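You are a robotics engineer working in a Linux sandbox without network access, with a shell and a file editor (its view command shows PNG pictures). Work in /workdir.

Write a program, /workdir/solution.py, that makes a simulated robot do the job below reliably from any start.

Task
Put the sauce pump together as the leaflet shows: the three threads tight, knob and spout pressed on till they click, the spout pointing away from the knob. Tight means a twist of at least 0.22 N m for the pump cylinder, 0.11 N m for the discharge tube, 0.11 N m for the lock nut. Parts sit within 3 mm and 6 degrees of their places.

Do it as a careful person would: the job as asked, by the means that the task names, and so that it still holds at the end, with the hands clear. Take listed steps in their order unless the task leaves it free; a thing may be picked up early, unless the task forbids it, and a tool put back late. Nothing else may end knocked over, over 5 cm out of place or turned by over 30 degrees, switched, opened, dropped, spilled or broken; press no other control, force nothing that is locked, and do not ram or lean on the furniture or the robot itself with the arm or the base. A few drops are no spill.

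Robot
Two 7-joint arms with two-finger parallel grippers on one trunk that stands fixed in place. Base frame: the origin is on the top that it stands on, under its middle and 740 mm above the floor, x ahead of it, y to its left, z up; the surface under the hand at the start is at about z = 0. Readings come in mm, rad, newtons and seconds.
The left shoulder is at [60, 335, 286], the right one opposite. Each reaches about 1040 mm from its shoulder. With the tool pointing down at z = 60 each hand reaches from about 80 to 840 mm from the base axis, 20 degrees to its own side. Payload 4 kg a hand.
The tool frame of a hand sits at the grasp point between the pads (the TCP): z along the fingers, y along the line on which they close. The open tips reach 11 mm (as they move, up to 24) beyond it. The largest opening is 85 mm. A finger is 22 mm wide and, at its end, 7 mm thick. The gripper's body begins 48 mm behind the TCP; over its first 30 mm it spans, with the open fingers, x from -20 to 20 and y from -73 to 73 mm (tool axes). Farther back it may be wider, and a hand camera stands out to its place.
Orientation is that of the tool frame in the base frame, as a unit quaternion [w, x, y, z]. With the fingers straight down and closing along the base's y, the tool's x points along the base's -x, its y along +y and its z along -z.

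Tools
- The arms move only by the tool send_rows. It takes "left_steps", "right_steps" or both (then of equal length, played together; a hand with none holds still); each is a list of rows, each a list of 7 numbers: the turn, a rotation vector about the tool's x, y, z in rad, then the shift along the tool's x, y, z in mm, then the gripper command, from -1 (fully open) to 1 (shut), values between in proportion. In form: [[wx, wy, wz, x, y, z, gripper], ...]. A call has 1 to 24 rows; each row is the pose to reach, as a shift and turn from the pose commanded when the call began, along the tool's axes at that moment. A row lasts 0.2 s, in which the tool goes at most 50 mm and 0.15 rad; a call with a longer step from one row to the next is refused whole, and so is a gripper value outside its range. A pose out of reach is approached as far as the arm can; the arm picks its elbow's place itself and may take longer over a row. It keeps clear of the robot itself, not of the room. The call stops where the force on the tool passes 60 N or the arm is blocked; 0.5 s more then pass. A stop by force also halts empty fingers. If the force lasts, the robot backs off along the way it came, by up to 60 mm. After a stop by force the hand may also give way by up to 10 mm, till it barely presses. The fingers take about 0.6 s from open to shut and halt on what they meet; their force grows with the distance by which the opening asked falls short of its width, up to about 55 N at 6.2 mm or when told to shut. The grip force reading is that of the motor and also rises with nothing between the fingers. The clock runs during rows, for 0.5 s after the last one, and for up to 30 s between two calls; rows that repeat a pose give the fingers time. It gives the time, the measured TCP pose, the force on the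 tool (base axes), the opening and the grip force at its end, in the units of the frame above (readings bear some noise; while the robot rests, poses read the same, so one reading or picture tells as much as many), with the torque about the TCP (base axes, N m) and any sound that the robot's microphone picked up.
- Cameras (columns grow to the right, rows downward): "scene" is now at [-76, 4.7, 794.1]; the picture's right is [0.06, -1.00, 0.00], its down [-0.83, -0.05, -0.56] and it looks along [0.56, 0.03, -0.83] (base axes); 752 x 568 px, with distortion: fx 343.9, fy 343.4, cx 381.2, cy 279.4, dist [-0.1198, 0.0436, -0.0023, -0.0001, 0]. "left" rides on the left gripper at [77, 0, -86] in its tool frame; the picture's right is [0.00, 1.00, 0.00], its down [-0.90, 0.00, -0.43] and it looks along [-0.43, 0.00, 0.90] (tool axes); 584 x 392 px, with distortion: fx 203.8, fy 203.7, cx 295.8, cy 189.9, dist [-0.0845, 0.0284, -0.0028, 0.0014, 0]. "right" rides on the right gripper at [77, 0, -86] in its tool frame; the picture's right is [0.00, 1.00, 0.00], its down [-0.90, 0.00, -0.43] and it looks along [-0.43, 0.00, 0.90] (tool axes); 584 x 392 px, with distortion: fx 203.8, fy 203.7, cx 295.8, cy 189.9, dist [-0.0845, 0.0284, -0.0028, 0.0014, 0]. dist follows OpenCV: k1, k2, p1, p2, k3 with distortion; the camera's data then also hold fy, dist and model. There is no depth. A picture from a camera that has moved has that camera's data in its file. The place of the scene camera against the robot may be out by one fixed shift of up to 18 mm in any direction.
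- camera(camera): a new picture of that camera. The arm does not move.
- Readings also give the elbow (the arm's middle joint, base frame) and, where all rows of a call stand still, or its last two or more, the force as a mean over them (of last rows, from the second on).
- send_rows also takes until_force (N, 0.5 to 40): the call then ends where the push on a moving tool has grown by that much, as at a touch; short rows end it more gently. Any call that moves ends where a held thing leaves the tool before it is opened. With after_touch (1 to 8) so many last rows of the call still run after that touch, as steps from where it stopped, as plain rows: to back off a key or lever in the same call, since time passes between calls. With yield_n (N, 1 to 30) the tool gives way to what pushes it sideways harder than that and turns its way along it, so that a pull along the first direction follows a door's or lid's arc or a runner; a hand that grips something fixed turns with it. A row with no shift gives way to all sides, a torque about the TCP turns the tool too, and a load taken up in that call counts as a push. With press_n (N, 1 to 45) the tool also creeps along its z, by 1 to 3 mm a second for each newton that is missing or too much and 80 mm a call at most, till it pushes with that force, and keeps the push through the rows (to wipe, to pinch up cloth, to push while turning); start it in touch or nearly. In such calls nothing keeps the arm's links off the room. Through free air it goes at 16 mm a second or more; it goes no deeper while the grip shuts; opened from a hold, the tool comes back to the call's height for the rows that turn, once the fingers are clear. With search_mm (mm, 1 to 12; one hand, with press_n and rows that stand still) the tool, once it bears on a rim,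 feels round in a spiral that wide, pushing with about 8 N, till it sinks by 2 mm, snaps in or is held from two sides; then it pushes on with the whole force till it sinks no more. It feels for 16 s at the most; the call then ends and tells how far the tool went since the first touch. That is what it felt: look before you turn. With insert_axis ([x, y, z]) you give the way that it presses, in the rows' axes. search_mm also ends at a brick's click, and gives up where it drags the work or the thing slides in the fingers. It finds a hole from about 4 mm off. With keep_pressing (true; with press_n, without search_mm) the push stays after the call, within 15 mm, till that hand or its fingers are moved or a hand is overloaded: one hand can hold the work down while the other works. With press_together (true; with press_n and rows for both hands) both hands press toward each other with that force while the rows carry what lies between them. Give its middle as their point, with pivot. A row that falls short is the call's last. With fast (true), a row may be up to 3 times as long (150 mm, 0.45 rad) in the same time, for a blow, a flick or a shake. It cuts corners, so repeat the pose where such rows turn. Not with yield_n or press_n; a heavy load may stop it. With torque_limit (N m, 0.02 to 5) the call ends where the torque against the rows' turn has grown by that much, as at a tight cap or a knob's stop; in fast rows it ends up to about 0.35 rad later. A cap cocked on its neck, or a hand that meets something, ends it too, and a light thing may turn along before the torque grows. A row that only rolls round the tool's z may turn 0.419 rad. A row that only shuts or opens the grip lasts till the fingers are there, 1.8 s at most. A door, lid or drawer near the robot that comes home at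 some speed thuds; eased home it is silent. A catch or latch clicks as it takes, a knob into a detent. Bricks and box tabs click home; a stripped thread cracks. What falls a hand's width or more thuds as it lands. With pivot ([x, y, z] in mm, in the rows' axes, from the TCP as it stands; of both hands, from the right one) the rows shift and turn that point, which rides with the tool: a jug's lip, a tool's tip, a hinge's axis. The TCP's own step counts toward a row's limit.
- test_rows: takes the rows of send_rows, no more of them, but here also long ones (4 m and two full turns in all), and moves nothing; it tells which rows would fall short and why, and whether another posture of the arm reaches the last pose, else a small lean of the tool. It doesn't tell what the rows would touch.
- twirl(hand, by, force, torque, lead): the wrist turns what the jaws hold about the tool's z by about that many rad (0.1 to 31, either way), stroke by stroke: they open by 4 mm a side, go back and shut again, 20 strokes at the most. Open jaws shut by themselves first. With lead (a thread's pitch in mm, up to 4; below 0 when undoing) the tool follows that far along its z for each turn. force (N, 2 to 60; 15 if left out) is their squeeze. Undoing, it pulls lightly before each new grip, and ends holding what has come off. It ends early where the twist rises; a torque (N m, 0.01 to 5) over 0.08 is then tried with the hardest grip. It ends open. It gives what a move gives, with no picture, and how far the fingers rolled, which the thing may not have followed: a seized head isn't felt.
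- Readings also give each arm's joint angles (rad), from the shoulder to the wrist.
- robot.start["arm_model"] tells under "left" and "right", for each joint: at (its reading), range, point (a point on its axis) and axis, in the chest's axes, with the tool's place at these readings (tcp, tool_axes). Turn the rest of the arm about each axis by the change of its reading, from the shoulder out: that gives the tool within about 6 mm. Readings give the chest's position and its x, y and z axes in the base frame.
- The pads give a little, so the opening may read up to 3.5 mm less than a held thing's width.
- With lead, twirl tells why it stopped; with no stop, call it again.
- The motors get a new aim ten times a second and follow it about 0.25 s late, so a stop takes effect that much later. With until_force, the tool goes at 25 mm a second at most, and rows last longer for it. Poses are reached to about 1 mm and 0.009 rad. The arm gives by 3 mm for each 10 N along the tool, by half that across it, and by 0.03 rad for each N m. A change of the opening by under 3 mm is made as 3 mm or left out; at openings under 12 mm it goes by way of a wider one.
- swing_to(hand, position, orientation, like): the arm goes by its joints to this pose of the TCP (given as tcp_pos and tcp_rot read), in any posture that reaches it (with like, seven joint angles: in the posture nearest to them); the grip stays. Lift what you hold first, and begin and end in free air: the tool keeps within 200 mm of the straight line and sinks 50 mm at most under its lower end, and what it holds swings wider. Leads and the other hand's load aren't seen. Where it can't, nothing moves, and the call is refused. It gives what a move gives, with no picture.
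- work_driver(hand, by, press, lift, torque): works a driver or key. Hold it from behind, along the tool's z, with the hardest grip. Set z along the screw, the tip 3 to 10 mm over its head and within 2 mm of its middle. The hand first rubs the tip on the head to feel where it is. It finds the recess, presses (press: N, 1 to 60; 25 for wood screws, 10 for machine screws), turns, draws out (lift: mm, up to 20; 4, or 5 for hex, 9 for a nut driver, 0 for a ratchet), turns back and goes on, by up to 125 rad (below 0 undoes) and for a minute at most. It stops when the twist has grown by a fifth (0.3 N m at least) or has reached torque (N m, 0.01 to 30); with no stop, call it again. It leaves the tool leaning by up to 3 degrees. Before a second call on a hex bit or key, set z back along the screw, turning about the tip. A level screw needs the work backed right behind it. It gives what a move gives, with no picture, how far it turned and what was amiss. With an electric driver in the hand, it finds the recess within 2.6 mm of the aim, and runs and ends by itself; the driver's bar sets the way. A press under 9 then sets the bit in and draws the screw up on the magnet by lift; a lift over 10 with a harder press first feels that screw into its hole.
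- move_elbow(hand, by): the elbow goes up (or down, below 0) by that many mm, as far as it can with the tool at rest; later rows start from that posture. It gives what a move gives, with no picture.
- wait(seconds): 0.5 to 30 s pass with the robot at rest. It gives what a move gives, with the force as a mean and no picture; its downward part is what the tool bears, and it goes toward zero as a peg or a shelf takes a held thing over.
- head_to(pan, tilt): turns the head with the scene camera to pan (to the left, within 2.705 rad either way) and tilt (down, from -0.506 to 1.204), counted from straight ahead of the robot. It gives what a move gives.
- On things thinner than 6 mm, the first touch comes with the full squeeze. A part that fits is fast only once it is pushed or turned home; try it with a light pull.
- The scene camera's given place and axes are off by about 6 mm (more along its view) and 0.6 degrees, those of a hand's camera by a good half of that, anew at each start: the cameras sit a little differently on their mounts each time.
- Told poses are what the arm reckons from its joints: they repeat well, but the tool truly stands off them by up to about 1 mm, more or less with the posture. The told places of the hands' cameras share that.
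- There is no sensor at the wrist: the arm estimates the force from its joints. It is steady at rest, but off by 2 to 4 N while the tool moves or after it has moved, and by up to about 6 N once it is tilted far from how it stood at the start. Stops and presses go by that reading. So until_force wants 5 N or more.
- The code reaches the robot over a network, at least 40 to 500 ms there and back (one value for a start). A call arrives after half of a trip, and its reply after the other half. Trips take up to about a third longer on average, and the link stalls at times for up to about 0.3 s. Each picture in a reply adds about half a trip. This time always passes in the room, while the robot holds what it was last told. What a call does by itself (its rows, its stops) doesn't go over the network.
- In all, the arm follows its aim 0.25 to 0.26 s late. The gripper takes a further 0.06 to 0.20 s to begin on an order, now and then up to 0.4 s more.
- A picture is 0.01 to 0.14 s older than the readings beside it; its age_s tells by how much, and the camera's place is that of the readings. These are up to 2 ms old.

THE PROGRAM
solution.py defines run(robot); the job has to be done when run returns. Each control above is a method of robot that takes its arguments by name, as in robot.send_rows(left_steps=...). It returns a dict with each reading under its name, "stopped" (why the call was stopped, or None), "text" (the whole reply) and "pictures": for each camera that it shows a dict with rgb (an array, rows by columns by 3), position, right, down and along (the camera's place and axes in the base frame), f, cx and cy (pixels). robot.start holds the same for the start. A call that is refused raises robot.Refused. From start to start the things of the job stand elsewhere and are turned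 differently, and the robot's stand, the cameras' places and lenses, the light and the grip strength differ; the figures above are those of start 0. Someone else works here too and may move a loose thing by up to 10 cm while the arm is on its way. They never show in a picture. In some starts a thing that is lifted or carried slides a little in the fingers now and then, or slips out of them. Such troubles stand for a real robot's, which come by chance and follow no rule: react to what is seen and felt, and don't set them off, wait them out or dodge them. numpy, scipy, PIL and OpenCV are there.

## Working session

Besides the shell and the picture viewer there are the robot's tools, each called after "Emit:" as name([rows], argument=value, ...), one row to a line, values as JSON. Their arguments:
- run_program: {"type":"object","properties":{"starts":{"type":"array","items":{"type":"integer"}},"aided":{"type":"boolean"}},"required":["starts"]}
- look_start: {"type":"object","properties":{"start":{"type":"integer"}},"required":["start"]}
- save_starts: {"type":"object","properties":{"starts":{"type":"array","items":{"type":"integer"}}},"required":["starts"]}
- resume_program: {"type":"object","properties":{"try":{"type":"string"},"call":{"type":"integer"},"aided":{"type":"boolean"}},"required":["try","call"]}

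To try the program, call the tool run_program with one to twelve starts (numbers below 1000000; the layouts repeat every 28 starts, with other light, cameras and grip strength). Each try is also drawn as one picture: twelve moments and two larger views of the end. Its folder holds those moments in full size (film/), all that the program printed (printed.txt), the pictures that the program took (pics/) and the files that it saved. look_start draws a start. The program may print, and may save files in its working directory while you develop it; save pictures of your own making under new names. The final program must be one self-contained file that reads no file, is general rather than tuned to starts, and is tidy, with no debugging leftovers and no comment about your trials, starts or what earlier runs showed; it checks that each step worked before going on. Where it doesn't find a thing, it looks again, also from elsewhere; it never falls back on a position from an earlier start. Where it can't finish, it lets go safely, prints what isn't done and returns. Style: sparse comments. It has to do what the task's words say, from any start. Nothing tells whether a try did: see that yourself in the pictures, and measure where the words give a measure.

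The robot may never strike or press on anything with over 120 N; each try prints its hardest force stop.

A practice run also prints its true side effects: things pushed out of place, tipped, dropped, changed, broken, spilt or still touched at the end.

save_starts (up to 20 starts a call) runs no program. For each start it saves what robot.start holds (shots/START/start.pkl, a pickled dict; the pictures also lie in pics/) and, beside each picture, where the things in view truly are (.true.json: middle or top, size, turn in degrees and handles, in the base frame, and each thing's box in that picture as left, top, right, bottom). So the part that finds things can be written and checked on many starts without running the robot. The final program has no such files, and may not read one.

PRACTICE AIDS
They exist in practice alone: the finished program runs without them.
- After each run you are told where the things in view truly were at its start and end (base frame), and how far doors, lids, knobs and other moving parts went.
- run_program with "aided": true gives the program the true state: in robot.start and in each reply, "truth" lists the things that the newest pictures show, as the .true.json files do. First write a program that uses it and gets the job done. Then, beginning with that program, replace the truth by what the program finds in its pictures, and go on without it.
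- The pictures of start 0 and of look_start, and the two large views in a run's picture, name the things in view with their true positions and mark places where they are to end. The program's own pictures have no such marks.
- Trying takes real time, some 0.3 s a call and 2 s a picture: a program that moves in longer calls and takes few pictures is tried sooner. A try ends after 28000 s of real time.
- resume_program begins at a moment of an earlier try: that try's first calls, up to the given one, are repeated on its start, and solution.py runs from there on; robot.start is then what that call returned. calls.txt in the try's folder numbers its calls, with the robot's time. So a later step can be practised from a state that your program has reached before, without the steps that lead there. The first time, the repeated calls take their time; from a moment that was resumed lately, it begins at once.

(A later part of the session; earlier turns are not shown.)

```bash
cd /workdir && for r in 054 055; do cat runs/${r}_start108/log.txt | grep -v '  >' | cut -c1-260 | tail -22; echo; done
```

```text
[257s c110] plan seal 0.7s right final w 45.0 pitch 0 tool tilt 1 -> 0 from [-129.9 -105.2   22.7] t 1.2
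[265s c115] examine seal 0.2s True [-130.8 -104.6   22.5] t 0.0 like 1.17 th [0, 1]
[265s c116] {'name': 'cylinder seal', 'centre': [651.0, -28.0, 23.0], 'size': [45.0, 45.0, 5.0], 'yaw': 135.0, 'tilt': 0, 'foot_top_z': [20.0, 25.0]}
[273s c123]   shut w43.1 f1.9 z0 [ 0.   0.1 12.4] [-0.2  0.4 11.3] t1 w43.1 f1.9
[274s c125]   step 2.3 23.0 [-0.2  0.2 13.6] t1 w42.8 f0.3 [ 1.1 -0.5 -0.9]
[275s c127]   step 2.9 24.0 [-0.5  0.1 13.2] t1 w43.1 f2.0 [ 1.8 -0.7 -1.7]
[276s c129]   step 5.6 24.0 [-0.1 -0.2 15.9] t1 w43.1 f0.7 [ 0.3 -0.8 -2.2]
[277s c131]   step 5.9 24.0 [-0.1 -0.3 16.2] t1 w43.1 f1.2 [ 0.1 -1.  -2.9]
[279s c133]   step 7.9 24.0 [ 0.  -0.2 18.2] t0 w43.1 f0.7 [ 1.7 -1.7 -1.4]
[279s c133] T 0 11 9 43.1 52 lost 24.0 w43.1 f1.9 z0 [ 0.   0.1 12.4] camx 0.0
[291s c141] T 0 11 9 43.4 52 OK   28.0 w43.1 f0.0 z0 [ 0.  -0.4 12.6] | [-0.3 -0.4 15.3] t0 w43.1 f0.0 | [-0.3  0.5 15.2] t0 w43.1 f0.1 camx 0.0
[305s c153] T 0 11 9 43.45 52 OK   28.0 w43.1 f0.2 z0 [-0.2  0.4 13. ] | [-0.8 -0.2 15.2] t2 w43.7 f0.6 | [-0.5 -0.  15.4] t2 w43.7 f0.2 camx 0.0
[320s c165] T 0 11 9 43.35 47 OK   28.0 w43.1 f0.1 z0 [-0.2  0.4 12.7] | [-0.5  0.4 16. ] t0 w43.7 f0.7 | [-0.5  0.2 15.8] t0 w43.7 f0.3 camx 0.0
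[334s c175] T 0 11 9 43.4 70 OK   27.0 w43.7 f0.1 z0 [ 0.   0.3 13.4] | [-0.7 -0.5 16.9] t1 w43.7 f0.3 | [-0.8 -0.3 16.9] t1 w43.7 f0.4 camx 0.0
[349s c187] T 0 11 9 43.1 47 OK   27.0 w43.7 f0.0 z0 [-0.6 -0.2 12.7] | [-1.1 -0.4 16.2] t1 w43.7 f0.5 | [-1.  -0.4 16.4] t1 w43.7 f0.2 camx 0.0
[365s c199] T 0 11 9 43.6 47 OK   27.0 w43.7 f0.0 z0 [ 0.2  0.3 13.3] | [ 0.7 -0.5 17. ] t14 w43.7 f1.3 | [ 0.7 -0.3 17. ] t14 w43.7 f1.2 camx 0.0
[369s c202] not home {'name': 'cylinder seal', 'centre': [672.0, -27.0, 35.0], 'size': [45.0, 45.0, 5.0], 'yaw': 90.0, 'tilt': 90, 'foot_top_z': [3.0, 66.0]}

[257s c110] plan seal 0.7s right final w 45.0 pitch 0 tool tilt 1 -> 0 from [-129.9 -105.2   22.7] t 1.2
[266s c115] examine seal 0.2s True [-130.6 -104.7   22.5] t 0.0 like 1.17 th [0, 1]
[289s c130] T 15 9 OK    43.3:44.8/8.2 44.0:44.8/2.7 44.4:44.8/1.4 44.8:44.8/0.3 | [-0.4  0.1 12.1] t0 w44.8 f0.1 | [-0.6  0.1 12.2] t0 w44.8 f0.1
[313s c148] T 8 9 OK    43.3:44.5/2.7 43.7:44.5/4.8 44.2:44.5/1.7 44.6:44.5/0.1 | [-0.1 -0.7 13.3] t0 w44.5 f0.4 | [-0.2  0.1 12.8] t0 w44.5 f0.8
[333s c162] T 4 9 OK    43.3:44.0/2.7 43.7:44.0/0.5 | [-0.2 -0.5 12.2] t0 w44.0 f0.0 | [-0.2  0.3 12.9] t0 w44.0 f0.2
[350s c174] T 0 9 OK    43.3:43.1/1.6 43.6:43.1/0.4 | [ 0.  -0.3 12.2] t0 w43.1 f0.3 | [-0.2  0.6 11.6] t0 w43.1 f0.3
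[353s c176] carried [-0.5  0.1 12.1] t0 w43.1 f0.4
[372s c190] T 0 1.3 OK    43.3:43.7/0.6 | [ 0.3 -0.3 20.3] t0 w43.7 f0.8 | [ 0.4 -0.  20.3] t0 w43.7 f0.6
[390s c205] T 0 1.3 OK    43.0:43.7/0.2 | [ 0.  -0.2 20.9] t0 w43.7 f0.1 | [-0.1 -0.3 20.5] t0 w43.7 f0.2
[400s c218] T 0 1.3 lost  42.7:42.3/0.0 | [-1.  -0.6 28.7] t0 w42.3 f0.0
[411s c232] T 8 1.3 lost  43.3:43.7/1.4 43.6:44.0/0.7 | [-1.   0.5 28. ] t0 w43.7 f0.1
[420s c243] T 15 1.3 lost  43.3:44.0/0.8 | [ 0.9  0.2 28.8] t0 w43.7 f0.0
[429s c255] T 0 1.3 lost  42.0:42.0/0.7 | [-0.2 -0.8 28.3] t0 w41.7 f0.0
[438s c267] T 0 1.3 lost  40.0:40.0/0.9 | [-0.  1. 29.] t0 w39.5 f0.1
[447s c279] T 0 1.3 lost  36.0:36.1/1.0 | [-1.1  0.1 27.9] t0 w35.6 f0.1
[466s c296] wall 6 [ -0.4 -17.5  22.3] t0 w8.7 f16.5 | [ -0.3 -17.8  23.2] t0 w8.7 f15.7 | [ -0.4 -18.   22.1] t0 w8.7 f15.7
[488s c314] wall 0 [  0.2 -17.2  22.4] t0 w8.7 f60.6 | [  0.5 -17.8  23.2] t0 w8.7 f60.5 | [  0.1 -18.1  22.6] t0 w8.7 f60.6
```

```bash
cd /workdir && cat src/f_vision.py | sed -n 1,247p
```

```text
COLOURS = ("red", "blue", "white", "black", "steel", "brass", "wire")
OPEN_FINGERS = lines(*[(np.multiply(a, (1, side, 1)), np.multiply(b, (1, side, 1))) for side in (1, -1) for a, b in (
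    ((-10.1, 42.6, 7), (-10.1, 42.6, -17)), ((-8.5, 42.6, 9), (7.5, 42.6, 9)), ((9.2, 43.5, 9), (9.2, 50, 9)),
    ((9.2, 50.9, 7), (9.2, 50.9, -24)), ((9.2, 45.45, 7), (9.2, 45.45, -24)), ((9.2, 46.3, -26.1), (9.2, 50, -26.1)))])


def ramp(x, low, high):
    return np.clip((x - low) / (high - low), 0, 1)


class View:
    """A picture with its camera; a hand's picture also knows where that hand stood."""

    def __init__(self, picture, arm=None):
        self.rgb, self.arm = np.ascontiguousarray(picture["rgb"], np.uint8), arm
        self.told = told_place(picture)
        self.focal = np.array([picture["f"], picture.get("fy", picture["f"])])
        self.centre = np.array([picture["cx"], picture["cy"]])
        self.dist = np.array(picture.get("dist", np.zeros(5)), float)
        self.error = np.eye(4)
        self.blinds = []
        if arm:
            self.tool, self.hand = self.told @ inverse(arm.mount), hand_solids(arm.width)
            self.blinds = [s.moved(self.tool) for s in self.hand + (arm.part.solids(arm.held) if arm.part else [])]

    @property
    def place(self):
        return self.error @ self.told @ (self.arm.correction if self.arm else np.eye(4))

    @property
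    def eye(self):
        return self.place[:3, 3]

    def in_hand(self, blinded=True):
        """The same view in the frame of its tool."""
        view = copy.copy(self)
        view.told, view.error, view.blinds = self.arm.mount, np.eye(4), self.hand * blinded
        return view

    def project(self, points):
        T = self.place
        p = (points - T[:3, 3]) @ T[:3, :3]
        depth = np.maximum(p[..., 2], 1e-3)
        x, y = np.clip(p[..., 0] / depth, -4, 4), np.clip(p[..., 1] / depth, -4, 4)
        k1, k2, p1, p2, k3 = self.dist
        r = x * x + y * y
        s = 1 + r * (k1 + r * (k2 + r * k3))
        return np.stack([x * s + 2 * p1 * x * y + p2 * (r + 2 * x * x),
                         y * s + p1 * (r + 2 * y * y) + 2 * p2 * x * y], -1) * self.focal + self.centre

    def sees(self, points, solids=(), border=4):
        uv, eye = self.project(points), self.eye
        seen = (uv > border).all(axis=1) & (uv < np.array(self.rgb.shape[1::-1]) - 1 - border).all(axis=1)
        if seen.any():
            middle = points[seen].mean(axis=0)
            spread = np.linalg.norm(points[seen] - middle, axis=1).max() + 2
            for grow, group in ((0.8, self.blinds), (-0.3, solids)):
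                for solid in group:
                    share = np.clip((solid.T[:3, 3] - middle) @ (eye - middle) / norm(eye - middle) ** 2, 0, 1)
                    if norm(middle + share * (eye - middle) - solid.T[:3, 3]) < spread + norm(solid.half):
                        seen &= ~solid.hides(points, eye, grow)
        return seen

    @cached_property
    def tones(self):
        """Logarithmic colours, with the colour differences stressed."""
        rgb = cv2.GaussianBlur(self.rgb.astype(np.float32), (0, 0), 0.5)
        level = np.percentile(self.rgb[::4, ::4, 1], 70)
        mix = np.array([[0.33, 0.34, 0.33], [0.7, -0.7, 0], [0.3, 0.3, -0.6]], np.float32)
        return np.log(rgb + np.float32(0.5 * level + 5)) @ mix.T

    @cached_property
    def grain(self):
        """How finely patterned the picture is round each pixel."""
        grey = self.tones[..., 0]
        fine = np.abs(grey - cv2.medianBlur(grey, 5))
        return (cv2.GaussianBlur(np.minimum(fine, 0.08), (0, 0), 2.0) * 10)[..., None]

    @cached_property
    def colours(self):
        """How well each pixel suits each of the COLOURS, 0 to 255."""
        r, g, b = np.moveaxis(self.rgb.astype(np.float32) + 6, 2, 0)
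        small = cv2.resize(self.rgb, None, fx=0.25, fy=0.25, interpolation=cv2.INTER_AREA)
        around = cv2.resize(cv2.medianBlur(small, 25), r.shape[::-1]).astype(np.float32) + 6
        level = np.maximum(around.max(axis=2), 0.8 * np.percentile(small.max(axis=2), 70))
        top = np.maximum(np.maximum(r, g), b)
        pale = ramp(np.minimum(np.minimum(r, g), b) / top, 0.45, 0.65)
        return np.dstack([np.uint8(255 * suits) for suits in (
            ramp(r / g, 1.7, 2.2) * ramp(b / g, 0.5, 0.75),
            ramp(b / r, 1.35, 1.8),
            pale * ramp(np.maximum(b / around[..., 2], g / around[..., 1] - 0.03), 1.02, 1.25) * ramp(top / level, 0.7, 0.95),
            ramp(top / level, 0.85, 0.55) * ramp(b / top, 0.35, 0.6) * ramp(r / top, 0.45, 0.6),
            pale,
            np.maximum(ramp(b / r, 0.72, 0.55) * ramp(g / r, 0.45, 0.6), 0.8 * ramp(top, 225, 250)),
            ramp(self.grain[..., 0], 0.1, 0.3) * ramp(cv2.blur(b, (5, 5)) / cv2.blur(top, (5, 5)), 0.3, 0.5))])


def sample(image, uv):
    flat = uv.reshape(-1, uv.shape[-2], 2).astype(np.float32)
    values = cv2.remap(image, flat, None, cv2.INTER_LINEAR, borderMode=cv2.BORDER_REPLICATE)
    return values.reshape(uv.shape[:-1] + image.shape[2:])


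class Evidence:
    """The picture edges near a shape's outline in one view."""

    def __init__(self, shape, T, view, reach, solids=(), layer="tones"):
        points, tangents, weights = shape.edges(apply(inverse(T), view.eye))
        points, tangents = apply(T, points), tangents @ T[:3, :3].T
        seen = view.sees(points, solids) if len(points) else np.zeros(0, bool)
        self.points, tangents, self.weights = points[seen], tangents[seen], weights[seen]
        self.share = seen.mean() if len(points) else 0.0
        if not seen.any():
            return
        uv = self.uv = view.project(self.points)
        slopes = (view.project(self.points[:, None] + 0.1 * np.eye(3)) - uv[:, None]) / 0.1
        along = unit((tangents[:, :, None] * slopes).sum(1))
        across = along[:, ::-1] * (1, -1)
        self.pull = (slopes * across[:, None]).sum(2)
        reach = min(24.0, 2.0 + reach * np.median(np.linalg.norm(self.pull, axis=1)))
        ticks = np.arange(-int(reach * 2) - 2, int(reach * 2) + 3) / 2
        grid = uv[:, None, None] + np.array([-1.2, 0, 1.2])[:, None, None] * along[:, None, None]
        tones = sample(getattr(view, layer), grid + ticks[:, None] * across[:, None, None]).mean(axis=1)
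        steep = np.linalg.norm(tones[:, 2:] - tones[:, :-2], axis=2)
        left, mid, right = steep[:, :-2], steep[:, 1:-1], steep[:, 2:]
        peaks = np.where((mid > left) & (mid >= right), mid, 0)
        offsets = ticks[2:-2] + 0.25 * (left - right) / np.minimum(left - 2 * mid + right, -1e-6)
        best = np.argsort(-peaks, axis=1)[:, :6]
        peaks, self.offsets = np.take_along_axis(peaks, best, 1), np.take_along_axis(offsets, best, 1)
        self.strengths = peaks**2 / (peaks**2 + 0.035**2) * (0.7 + 0.3 * peaks / (peaks + 0.15))

    def rates(self, pivot):
        """Pixels that each point moves per mm and per rad of a motion about the pivot."""
        return np.hstack([self.pull, np.cross(self.points - pivot, self.pull)])


def motion(step, pivot):
    R = rot(step[3:])
    return pose(pivot + step[:3] - R @ pivot, R)


def agreement(found, moves, width):
    offsets, strengths, _ = found
    return strengths * np.exp(-0.5 * ((offsets - moves[..., None]) / width) ** 2)


def pooled(evidence):
    return [np.concatenate([getattr(e, key) for e in evidence]) for key in ("offsets", "strengths", "weights")]


def snap(found, J, x, pulled, widths):
    """Robust least squares: the x, in units of its prior spread, that lays the outline on the edges."""
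    offsets, _, weights = found
    for width in widths:
        match = agreement(found, J @ x, width)
        total = match.sum(axis=1)
        target = (match * offsets).sum(axis=1) / (total + 1e-9)
        w = 0.3 * weights * match.max(axis=1) / (total + 0.25) / max(width, 0.6) ** 2
        information = J.T @ (J * w[:, None]) + np.eye(len(x))
        x = np.linalg.solve(information, J.T @ (w * target) - pulled)
    return x


def scan(found, J, pulled, tries):
    """A random search for the best x, narrowing round the best ones so far."""
    offsets, strengths, weights = found
    keep = np.random.default_rng(0).permutation(len(J))[:260]
    ticks = np.arange(-26, 26.1, 0.5, dtype=np.float32)
    table = agreement((offsets[keep, None], strengths[keep, None], None), ticks, 1.0).max(axis=2)
    table = (table * weights[keep, None] / weights[keep].sum()).astype(np.float32)
    rng, best = np.random.default_rng(1), np.zeros((1, J.shape[1]))
    for spread in (0.8, 0.35, 0.15):
        x = np.vstack([best, best[rng.integers(len(best), size=tries)] + spread * rng.normal(size=(tries, J.shape[1]))])
        index = np.clip((x @ J[keep].T) * 2 + 52.5, 0, 104).astype(int)
        value = table[np.arange(len(keep)), index].sum(axis=1) - 0.006 * ((x + pulled) ** 2).sum(axis=1)
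        best = x[np.argsort(-value)[:8]]
    return best[0]


def freedom(shift, turn=0.0, axes=None):
    """Columns of the motions that a fit may make, each as large as its expected error."""
    axes = np.eye(3) if axes is None else axes
    columns = np.zeros((6, 6))
    columns[:3, :3], columns[3:, 3:] = axes * shift, axes * turn
    return columns[:, np.abs(columns).sum(axis=0) > 0]


def fit(shape, T, views, free, solids=(), pivot=None, layer="tones", tries=500):
    """Moves a shape from T till its outline lies on the edges in the views. Gives the pose and its support, 0 to 1."""
    points = np.vstack([shape.creases[:, :3], shape.limbs[:, :3]])
    pivot = apply(T, (points.min(axis=0) + points.max(axis=0)) / 2 if pivot is None else pivot)
    size = np.linalg.norm(apply(T, points) - pivot, axis=1).max()
    reach = 1.6 * np.abs(free[:3]).max() + size * np.abs(free[3:]).max()
    total, placed, support = np.zeros(free.shape[1]), T, 0.0
    for stage, widths in enumerate(((1.2, 0.9, 0.7), (1.0, 0.8, 0.6, 0.6), (0.6, 0.5, 0.5))):
        evidence = [Evidence(shape, placed, v, (reach, min(reach, 2.0), 0.5)[stage], solids, layer) for v in views]
        evidence = [e for e in evidence if len(e.points) > 7]
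        if not evidence:
            return T, 0.0
        found = pooled(evidence)
        J = np.vstack([e.rates(pivot + (free @ total)[:3]) for e in evidence]) @ free
        x = scan(found, J, total, tries) if stage == 0 and tries else np.zeros(len(total))
        x = snap(found, J, x, total, widths)
        total += x
        placed = motion(free @ total, pivot) @ T
        support = agreement(found, J @ x, 0.7).max(axis=1) @ found[2] / (found[2].sum() + 5)
    return placed, float(support)


def adjust(shape, T, views, doubt, solids=()):
    """Finds the board's pose and the errors of the cameras' mounts, from views with open hands.

    doubt: how far the views may disagree.
    """
    arms = list({v.arm.name: v.arm for v in views}.values())
    fingers = [v.in_hand(False) for arm in arms for v in [v for v in views if v.arm is arm][-2:]]
    board, mount, wobble = freedom((12, 12, 0.4), (0, 0, 0.02)), freedom(3.0, 0.007), freedom(0.35, 0.0012)
    starts = [a.correction for a in arms]
    total = np.zeros(4 + 6 * len(arms) + 6 * len(views))
    origin, placed = T[:3, 3], T
    for stage, (reach, widths) in enumerate(((0.3, (12, 6, 3, 2, 1.5)), (1.5, (1, 0.8, 0.6)), (0.5, (0.6, 0.5, 0.5)))):
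        evidence, rows = [], []
        for k, view in enumerate(views + fingers):
            on_board = k < len(views)
            seen, at, hiding = (shape, placed, solids) if on_board else (OPEN_FINGERS, np.eye(4), ())
            free = freedom((doubt, doubt, doubt / 3), doubt / 1000) if on_board else freedom(doubt / 2)
            alone = at if stage else fit(seen, at, [view], free, hiding)[0]
            e = Evidence(seen, alone, view, reach, hiding)
            if len(e.points) > 7:
                e.offsets += (e.pull * (e.points - apply(at @ inverse(alone), e.points))).sum(axis=1, keepdims=True)
                J, a, b = np.zeros((len(e.points), len(total))), 4 + 6 * arms.index(view.arm), 4 + 6 * (len(arms) + k)
                own = -e.rates(view.eye)
                J[:, a:a + 6] = own @ np.kron(np.eye(2), view.place[:3, :3]) @ mount
                if on_board:
                    J[:, :4], J[:, b:b + 6] = e.rates(origin) @ board, own @ wobble
                evidence.append(e)
                rows.append(J)
        found, J = pooled(evidence), np.vstack(rows)
        x = snap(found, J, np.zeros(len(total)), total, widths)
        total += x
        placed = motion(board @ total[:4], origin) @ T
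        steps = total[4:].reshape(-1, 6)
        for arm, start, step in zip(arms, starts, steps):
            arm.correction = start @ motion(mount @ step, np.zeros(3))
        for view, step in zip(views, steps[len(arms):]):
            view.error = motion(wobble @ step, view.told[:3, 3])
    return placed, float(agreement(found, J @ x, 0.7).max(axis=1) @ found[2] / found[2].sum())
```

```bash
cd /workdir && for s in 84 87 89 90 91 93 94 100; do echo == $s; grep -E "probe spout|push|inspect spout|swivel|held spout" runs/052_start$s/log.txt | tail -7 | cut -c1-220; done
```

```text
== 84
[1351s c665] swivel bridge plate 2.3 
[2171s c1164]    push 245.5:1 245.4:4 245.3:6 245.3:9 245.3:11 245.2:14 245.1:18 245.0:20 244.7:23 244.7:24 244.0:27 lowest 241.4 w 37.1 CLICK 
[2230s c1183] held spout 0.34 d [0.99 1.02 1.83] [ 0.  -2.6  0.4] end [-36.13 -40.09  27.7 ] th 215
[2287s c1207] held spout 0.58 d [-0.21  0.2  -0.31] [-0.6  0.1 -0.4] end [ 6.25  0.27 26.72] th 220
[2298s c1213]    probe spout sunk 7.1/6.0 end [ 38.1  -0.2 153.9] F [1. 1. 0.] 
[2308s c1221]    push 173.4:1 171.4:1 169.6:2 169.1:5 168.7:7 168.4:11 167.9:13 lowest 161.8 w 22.0 CLICK 
[2319s c1227] inspect spout like 0.95 d [ 1.  -0.   2.3] rot [ 0.  -0.1 -3.3] [224, 225] True
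== 87
[1328s c714] swivel bridge plate 2.0 
[1687s c933]    push 246.9:3 246.7:6 246.6:9 246.7:12 246.4:15 246.3:18 246.2:21 246.0:23 244.9:23 lowest 242.4 w 37.7 CLICK 
[1746s c952] held spout 0.61 d [-0.27  0.64 -0.05] [0.  1.1 0. ] end [-26.62 -41.7   24.42] th 167
[1805s c977] held spout 0.44 d [-1.33 -0.15  1.23] [0.2 3.8 0.2] end [ 7.37 -0.09 26.39] th 172
[1818s c985]    probe spout sunk 8.3/6.0 end [ 39.   -0.9 152.7] F [0. 2. 2.] 
[1829s c995]    push 173.8:2 171.6:2 169.9:4 168.6:5 167.9:7 167.7:11 167.6:15 167.4:18 166.7:20 lowest 162.2 w 22.1 CLICK 
[1840s c1001] inspect spout like 1.06 d [ 0.6 -0.1  3.2] rot [ 0.  -0.8 -1.6] [176, 177] True
== 89
[1834s c984]    push 246.2:4 246.1:8 246.1:10 246.0:13 245.9:14 245.8:17 244.6:18 lowest 242.3 w 37.2 CLICK 
[1889s c1003] held spout 0.57 d [-0.38 -0.13 -0.22] [ 1.  -0.8  0.2] end [-10.26  -0.18  17.71] th 179
[1942s c1025] held spout 0.55 d [-0.72 -0.26  0.1 ] [-0.2 -0.1  0.1] end [ 4.7  -0.15 29.1 ] th 183
[1954s c1032]    probe spout sunk -0.2/6.0 end [ 38.3   0.  161.2] F [0. 3. 1.] 
[1963s c1040]    probe spout sunk 7.2/6.0 end [ 38.3  -2.1 153.8] F [1. 2. 0.] 
[1975s c1049]    push 177.7:-0 175.5:1 174.2:1 172.6:3 171.9:6 171.7:9 171.6:12 170.6:15 lowest 165.8 w 22.0 CLICK 
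[1985s c1055] inspect spout like 1.04 d [0.  0.2 4.6] rot [-0.2 -0.6 -2.3] [187, 188] True
== 90
[1984s c1019]    push 264.9:6 264.9:10 264.8:13 264.5:17 264.4:20 264.4:23 264.3:27 264.5:30 264.5:31 263.4:34 lowest 259.8 w 0.0 CLICK 
[2035s c1037] held spout 0.49 d [-0.52 -0.38 -0.15] [ 1.  -0.8 -0.6] end [-9.99 -0.29 20.92] th 174
[2088s c1059] held spout 0.48 d [-0.18 -0.12 -0.1 ] [-1.7  0.7 -2.3] end [ 5.83 -0.14 28.5 ] th 179
[2101s c1066]    probe spout sunk 0.3/6.0 end [ 39.1  -0.2 160.8] F [-1.  1. -2.] 
[2110s c1074]    probe spout sunk 7.1/6.0 end [ 37.7  -1.8 153.9] F [-0.  2. -2.] 
[2126s c1086]    push 176.7:-2 174.9:-2 172.3:-3 171.9:-1 171.5:2 171.5:6 171.4:10 171.3:14 171.3:17 171.1:21 170.1:23 lowest 165.1 w 22.0 CLICK 
[2138s c1092] inspect spout like 0.98 d [ 0.4 -0.3  2.8] rot [-0.1 -0.9 -3.5] [183, 184] True
== 91
[1461s c872]    push 246.3:2 245.9:6 245.9:8 245.9:10 245.8:13 245.8:16 245.5:18 244.8:20 244.2:21 242.7:22 lowest 241.8 w 37.1 CLICK 
[1500s c894] held spout 0.64 d [-0.09 -0.06 -0.32] [ 0.6 -0.2 -0.2] end [-7.61 -0.18 23.33] th 162
[1510s c902]    probe spout sunk 7.5/6.0 end [ 38.8   0.1 153.5] F [-1. -1.  1.] 
[1521s c912]    push 172.4:1 170.2:1 169.0:2 167.2:2 166.9:6 166.9:11 166.8:15 166.7:19 165.5:21 lowest 160.8 w 22.1 CLICK 
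[1531s c918] inspect spout like 1.01 d [ 0.2 -0.3  4.1] rot [ 0.1 -0.8  0.4] [166, 167] True
== 93
[2082s c1074] held spout 0.48 d [-1.24 -0.53  0.6 ] [-1.2  2.7 -1.3] end [ 4.84 -0.59 28.8 ] th 173
[2096s c1081]    probe spout sunk 2.5/6.0 end [ 38.   -1.8 158.6] F [0. 0. 0.] 
[2105s c1089]    probe spout sunk 7.7/6.0 end [ 37.9  -2.1 153.3] F [-0. -2.  2.] 
[2120s c1100]    push 175.8:3 174.1:2 171.9:4 171.4:8 171.0:10 170.9:13 170.9:17 170.5:20 170.4:23 170.3:27 lowest 164.7 w 21.9 no click 
[2131s c1106] inspect spout like 0.99 d [0.2 0.2 4.4] rot [-0.2 -0.5 -2.7] [177, 178] True
[2181s c1127]    push 193.8:7 193.7:8 193.4:10 192.6:14 192.4:17 192.2:18 192.1:22 192.1:25 191.2:26 lowest 187.5 w 12.1 CLICK 
[2192s c1134] inspect spout like 0.98 d [1.  0.4 1.3] rot [ 0.2 -0.4  2.3] [181, 182] True
== 94
[2248s c1139] inspect spout like 0.96 d [-1.1 -0.3  2.8] rot [ 0.  -0.3 -5.7] [244, 245] True
[2258s c1143] inspect spout like 0.95 d [-0.3 -0.4  1.8] rot [ 0.2 -0.6 -5.5] [248, 249] True
[2275s c1151] swivel spout 5.7 
[2283s c1155] inspect spout like 0.97 d [-0.5 -0.3  1.4] rot [ 0.5 -0.3 -5. ] [252, 253] True
[2293s c1159] inspect spout like 0.95 d [ 0.  -0.4  1.9] rot [ 0.2 -0.5 -5.5] [256, 257] True
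[2308s c1165] swivel spout 5.0 
[2318s c1170] inspect spout like 0.95 d [ 0.7 -0.5  2. ] rot [ 0.2 -0.7 -3.4] [260, 261] True
== 100
[1849s c1022]    push 247.2:4 247.2:7 247.1:10 247.1:13 247.0:16 246.9:19 246.8:22 246.7:24 245.4:25 lowest 243.1 w 38.0 CLICK 
[1896s c1041] held spout 0.67 d [-0.24  0.76 -0.02] [0.  0.7 0.6] end [-26.85 -40.45  11.58] th 177
[1945s c1063] held spout 0.64 d [-1.23 -0.09 -0.49] [ 0.1  1.7 -0.1] end [ 6.17 -0.16 25.91] th 182
[1955s c1071]    probe spout sunk 7.5/6.0 end [ 38.8  -0.7 153.7] F [2. 4. 2.] 
[1969s c1083]    push 173.7:2 171.7:3 169.5:2 168.1:6 167.9:9 167.9:12 167.8:16 167.7:17 167.6:21 167.4:24 166.3:25 lowest 161.4 w 22.0 CLICK 
[1980s c1089] inspect spout like 1.08 d [0.7 0.2 3. ] rot [ 0.1 -0.5 -1.1] [186, 187] True
```

```bash
cd /workdir && for s in 84 85 87 88 89 90 91 93 94 100; do echo == $s; grep -E "tighten|true_plate|swivel bridge" runs/052_start$s/log.txt | cut -c1-200 | head -14; done
```

```text
== 84
[778s c370]    tighten False need 0.34 6 17 18 34 15 14 12 30 20 19 14 21 20 37 
[841s c406]    tighten True need 0.34 2 9 4 11 13 -3 4 12 23 16 41 59 74 
[1133s c552]    tighten True need 0.11 15 17 19 15 16 14 10 35 39 
[1351s c665] swivel bridge plate 2.3 
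[1358s c669] true_plate hole [-22.8  -1.  116. ] 
[1678s c878]    tighten True need 0.19 11 21 19 13 16 27 18 21 12 24 15 55 42 
[1703s c890] true_plate hole [-23.8  -0.2 116. ] 
== 85
[526s c245]    tighten False need 0.25 -10 -5 0 0 -5 -6 -5 -8 -3 -10 -11 -15 -17 -11 
[582s c284]    tighten True need 0.25 4 -1 -7 -1 3 14 6 -3 -8 -10 -13 -10 0 1 9 10 9 5 2 11 30 38 60 
[853s c425]    tighten True need 0.00 -12 -8 -6 -9 -12 -15 -10 -5 15 21 15 
[1042s c537] swivel bridge plate 6.0 
[1050s c541] true_plate hole [-22.8  -1.7 116. ] 
[1396s c758]    tighten True need 0.01 -13 -16 -11 -7 -6 -15 -22 -20 -13 -8 -7 1 -1 -6 11 12 9 5 0 -5 -13 14 26 36 
[1420s c770] true_plate hole [-23.5   0.7 116. ] 
== 87
[620s c279]    tighten True need 0.15 -6 -16 1 -3 8 -20 -3 -7 -7 -8 -7 -1 24 39 44 
[806s c392]    tighten True need 0.02 -3 7 10 8 6 14 18 31 
[960s c483] true_plate hole [-23.6  -1.7 116. ] 
[1282s c691]    tighten True need -0.06 -8 -15 -8 -10 -15 -17 1 -27 -25 -19 -8 -15 -3 -5 11 13 38 
[1328s c714] swivel bridge plate 2.0 
[1335s c718] true_plate hole [-24.7  -1.1 116. ] 
== 88
[512s c221]    tighten False need 0.30 22 26 11 10 23 11 8 2 -6 -11 -3 6 9 4 
[584s c266]    tighten True need 0.29 7 8 2 -1 4 7 8 9 9 4 1 1 7 0 12 14 25 37 62 
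[820s c389]    tighten True need 0.13 -11 -2 -1 9 4 15 8 4 21 30 4 24 19 31 32 4 9 11 31 34 49 
[1015s c489] swivel bridge plate 1.4 
[1021s c493] true_plate hole [-21.9  -1.6 116. ] 
[1149s c571]    tighten False need 0.23 8 11 -6 11 5 -5 -2 3 0 2 -8 -4 -17 -13 
[1238s c629]    tighten False need 0.19 -15 -1 6 5 -4 -5 -9 16 -7 0 -1 -12 3 7 
[1431s c755]    tighten True need 0.10 19 -19 -2 4 -7 1 0 -36 10 -5 8 4 -7 14 15 16 -3 17 28 25 18 50 
[1480s c778]   ! true_plate the fingers missed the bridge plate
[1512s c802]    tighten False need 0.28 16 37 18 30 23 37 26 20 3 17 27 25 23 13 
[1528s c814]    tighten True need 0.28 58 36 41 
[1624s c847] swivel bridge plate -12.2 
[1659s c863] swivel bridge plate 3.9 
[1667s c867] true_plate hole [-24.1   0.  116. ] 
== 89
[597s c289]    tighten True need 0.32 12 17 21 -2 5 4 -14 13 57 57 
[790s c394]    tighten False need 0.30 5 -21 5 5 9 14 11 29 -4 -16 6 15 -4 7 
[825s c420]    tighten True need 0.22 13 1 7 15 7 11 22 9 7 11 18 4 31 31 45 42 
[987s c500] true_plate hole [-25.1  -0.3 116. ] 
[1057s c546]    tighten False need 0.28 -4 7 16 -3 11 -1 -1 9 -2 9 -4 27 -1 2 
[1336s c724]    tighten False need 0.14 7 9 13 9 9 0 15 20 4 3 -1 13 16 12 12 -2 16 1 15 3 8 
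[1357s c741]    tighten True need 0.14 6 2 19 16 22 43 15 30 37 
[1400s c763] swivel bridge plate 5.4 
[1409s c767] true_plate hole [-24.6   1.  116. ] 
== 90
[556s c251]    tighten True need 0.26 16 17 25 12 10 1 7 -3 20 17 41 63 
[775s c369]    tighten True need -0.01 -14 1 7 7 -1 1 17 16 16 
[918s c442] true_plate hole [-24.2  -0.8 116. ] 
[1280s c660]    tighten True need -0.04 -18 -18 -15 -18 -18 -13 -11 -13 -2 13 13 12 30 
[1304s c672] true_plate hole [-24.9   0.2 116. ] 
== 91
[465s c252]    tighten True need 0.23 -6 -4 -1 0 9 -2 4 -10 -6 -5 -10 -1 17 34 48 49 
[644s c363]    tighten True need 0.06 1 6 10 21 14 16 3 25 33 
[790s c442] true_plate hole [-23.5  -0.6 116. ] 
[1086s c649]    tighten False need 0.18 -2 9 3 15 7 7 15 0 11 6 11 6 3 -1 -3 15 12 13 0 -1 4 10 
[1102s c666]    tighten True need 0.18 9 5 17 1 13 23 22 30 50 
[1124s c678] true_plate hole [-23.6   0.4 116. ] 
== 93
[525s c261]    tighten True need 0.32 8 15 23 20 7 4 24 27 21 22 5 -3 10 31 34 63 79 
[764s c386]    tighten True need 0.30 41 37 33 26 43 35 48 61 
[943s c480] true_plate hole [-22.8  -0.6 116. ] 
[1341s c716]    tighten True need 0.23 12 9 13 19 37 30 24 0 -1 5 15 35 43 50 
[1387s c732] true_plate hole [-24.    0.6 116. ] 
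== 94
[552s c255]    tighten False need 0.23 -12 -7 6 11 -5 -10 4 -13 11 12 4 17 0 1 
[581s c278]    tighten True need 0.25 -3 -3 9 -4 -2 25 27 36 40 38 29 32 62 
[801s c393]    tighten True need 0.19 5 26 25 36 19 36 32 69 
[931s c469] true_plate hole [-24.4  -1.7 116. ] 
[1282s c684]    tighten True need 0.19 12 2 10 7 9 8 17 21 26 22 23 22 21 18 10 24 34 53 
[1302s c695] true_plate hole [-24.9   0.1 116. ] 
== 100
[571s c280]    tighten True need 0.22 -8 15 22 7 -6 12 24 31 30 36 78 
[760s c395]    tighten True need 0.17 27 14 12 15 8 14 13 23 27 20 11 14 30 15 41 29 25 33 37 
[904s c473] true_plate hole [-23.5  -0.8 116. ] 
[1278s c681]    tighten False need 0.28 0 4 15 7 -2 13 27 5 -1 11 18 2 1 15 
[1363s c752]    tighten False need 0.20 22 5 0 4 0 9 24 17 11 15 19 16 9 1 20 12 4 15 5 21 19 25 17 -2 11 41 16 2 2 10 
[1383s c774]    tighten True need 0.20 13 13 9 -4 -5 3 5 -3 7 9 27 34 29 36 47 
[1405s c786] true_plate hole [-25.    1.1 116. ] 
```

```bash
cd /workdir && cat ed.py off.py lg.sh; cp -r src src_bak_055; grep -n "checkpoint" runs/052_start88/log.txt runs/052_start94/log.txt | cut -c1-100; cat src/e_shapes.py | sed -n 1,118p | grep -n "def \|class "
```

```text
def sub(f,a,b):
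    f=f if '/' in f else [x for x in __import__('glob').glob('/workdir/src/'+f+'_*.py')][0]
    s=open(f).read(); assert s.count(a)==1,(f,a,s.count(a)); open(f,'w').write(s.replace(a,b))
def between(f,a,z,b):
    f=f if '/' in f else [x for x in __import__('glob').glob('/workdir/src/'+f+'_*.py')][0]
    s=open(f).read(); i=s.index(a); j=s.index(z,i+1) if z else len(s); open(f,'w').write(s[:i]+b+s[j:])
"""offline access to checkpoints and saved views"""
import lib,sys,pickle,glob
from dv import *
sys.modules['solmod']=lib
np.set_printoptions(suppress=True,precision=2,linewidth=200)
def ck(run,c,cls=None):
    d,_,_=pickle.load(open(glob.glob(f'runs/*{run}/ck_{c}.pkl')[-1],'rb')); cls=cls or getattr(lib,'Assembler',Handler)
    s=cls.__new__(cls); s.doubted=[]; s.unsure=[]; s.__dict__.update(d); s.moved=set(s.moved)
    for a in s.arms.values(): a.rig=s
    for p in kit(): s.parts[p.name].__dict__.update({k:v for k,v in p.__dict__.items() if k not in('T','seat')})
    return s
def vw(s,run,c):
    d=pickle.load(open(glob.glob(f'runs/*{run}/vw/{c}.pkl')[-1],'rb')); v=View.__new__(View); v.__dict__.update(d); v.rgb=cv2.imdecode(d['png'],1); v.arm=s.arms[d['hand']]; v.hand=[b.moved(inverse(v.tool)) for b in v.blinds[:12]]; return v
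#!/bin/bash
cat runs/*$1/log.txt | sed -E 's/\.0([],) ])/\1/g; s/ +/ /g; s/np.float64//g' | cut -c1-${2:-230}
runs/052_start88/log.txt:4:[169s c53] === checkpoint bearings
runs/052_start88/log.txt:15:[216s c79] === checkpoint white ball
runs/052_start88/log.txt:26:[264s c106] === checkpoint blue ball
runs/052_start88/log.txt:37:[311s c131] === checkpoint seal
runs/052_start88/log.txt:66:[598s c274] === checkpoint cylinder
runs/052_start88/log.txt:90:[835s c397] === checkpoint discharge tube
runs/052_start88/log.txt:105:[916s c441] === checkpoint plunger
runs/052_start88/log.txt:125:[1021s c493] === checkpoint bridge plate
runs/052_start88/log.txt:188:[1667s c867] === checkpoint lock nut
runs/052_start88/log.txt:288:[2454s c1391] === checkpoint guide bush
runs/052_start88/log.txt:333:[2916s c1594] === checkpoint first collar
runs/052_start88/log.txt:348:[3139s c1689] === checkpoint second collar
runs/052_start94/log.txt:4:[154s c52] === checkpoint bearings
runs/052_start94/log.txt:15:[205s c81] === checkpoint white ball
runs/052_start94/log.txt:30:[277s c125] === checkpoint blue ball
runs/052_start94/log.txt:41:[324s c153] === checkpoint seal
runs/052_start94/log.txt:67:[593s c285] === checkpoint cylinder
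runs/052_start94/log.txt:91:[814s c401] === checkpoint discharge tube
runs/052_start94/log.txt:102:[861s c429] === checkpoint plunger
runs/052_start94/log.txt:117:[931s c469] === checkpoint bridge plate
runs/052_start94/log.txt:157:[1302s c695] === checkpoint lock nut
runs/052_start94/log.txt:169:[1374s c732] === checkpoint guide bush
runs/052_start94/log.txt:180:[1443s c763] === checkpoint first collar
runs/052_start94/log.txt:191:[1519s c797] === checkpoint second collar
runs/052_start94/log.txt:208:[1612s c848] === checkpoint spring
runs/052_start94/log.txt:219:[1661s c877] === checkpoint washer
runs/052_start94/log.txt:245:[1872s c980] === checkpoint knob
runs/052_start94/log.txt:309:[2318s c1170] === checkpoint spout
1:class Shape:
8:    def __init__(self, creases=(), limbs=(), solids=()):
12:    def __add__(self, other):
16:    def moved(self, T):
23:    def around(self, point, radius):
28:    def edges(self, eye):
54:def lathe(*profile, spacing=2.5):
78:def block(centre, half, spacing=4.0):
92:def hole(centre, radius, facing=1):
97:def lines(*ends, spacing=2.5):
103:def ball(radius):
110:def pipe(corners, radius, spacing=2.5):
```

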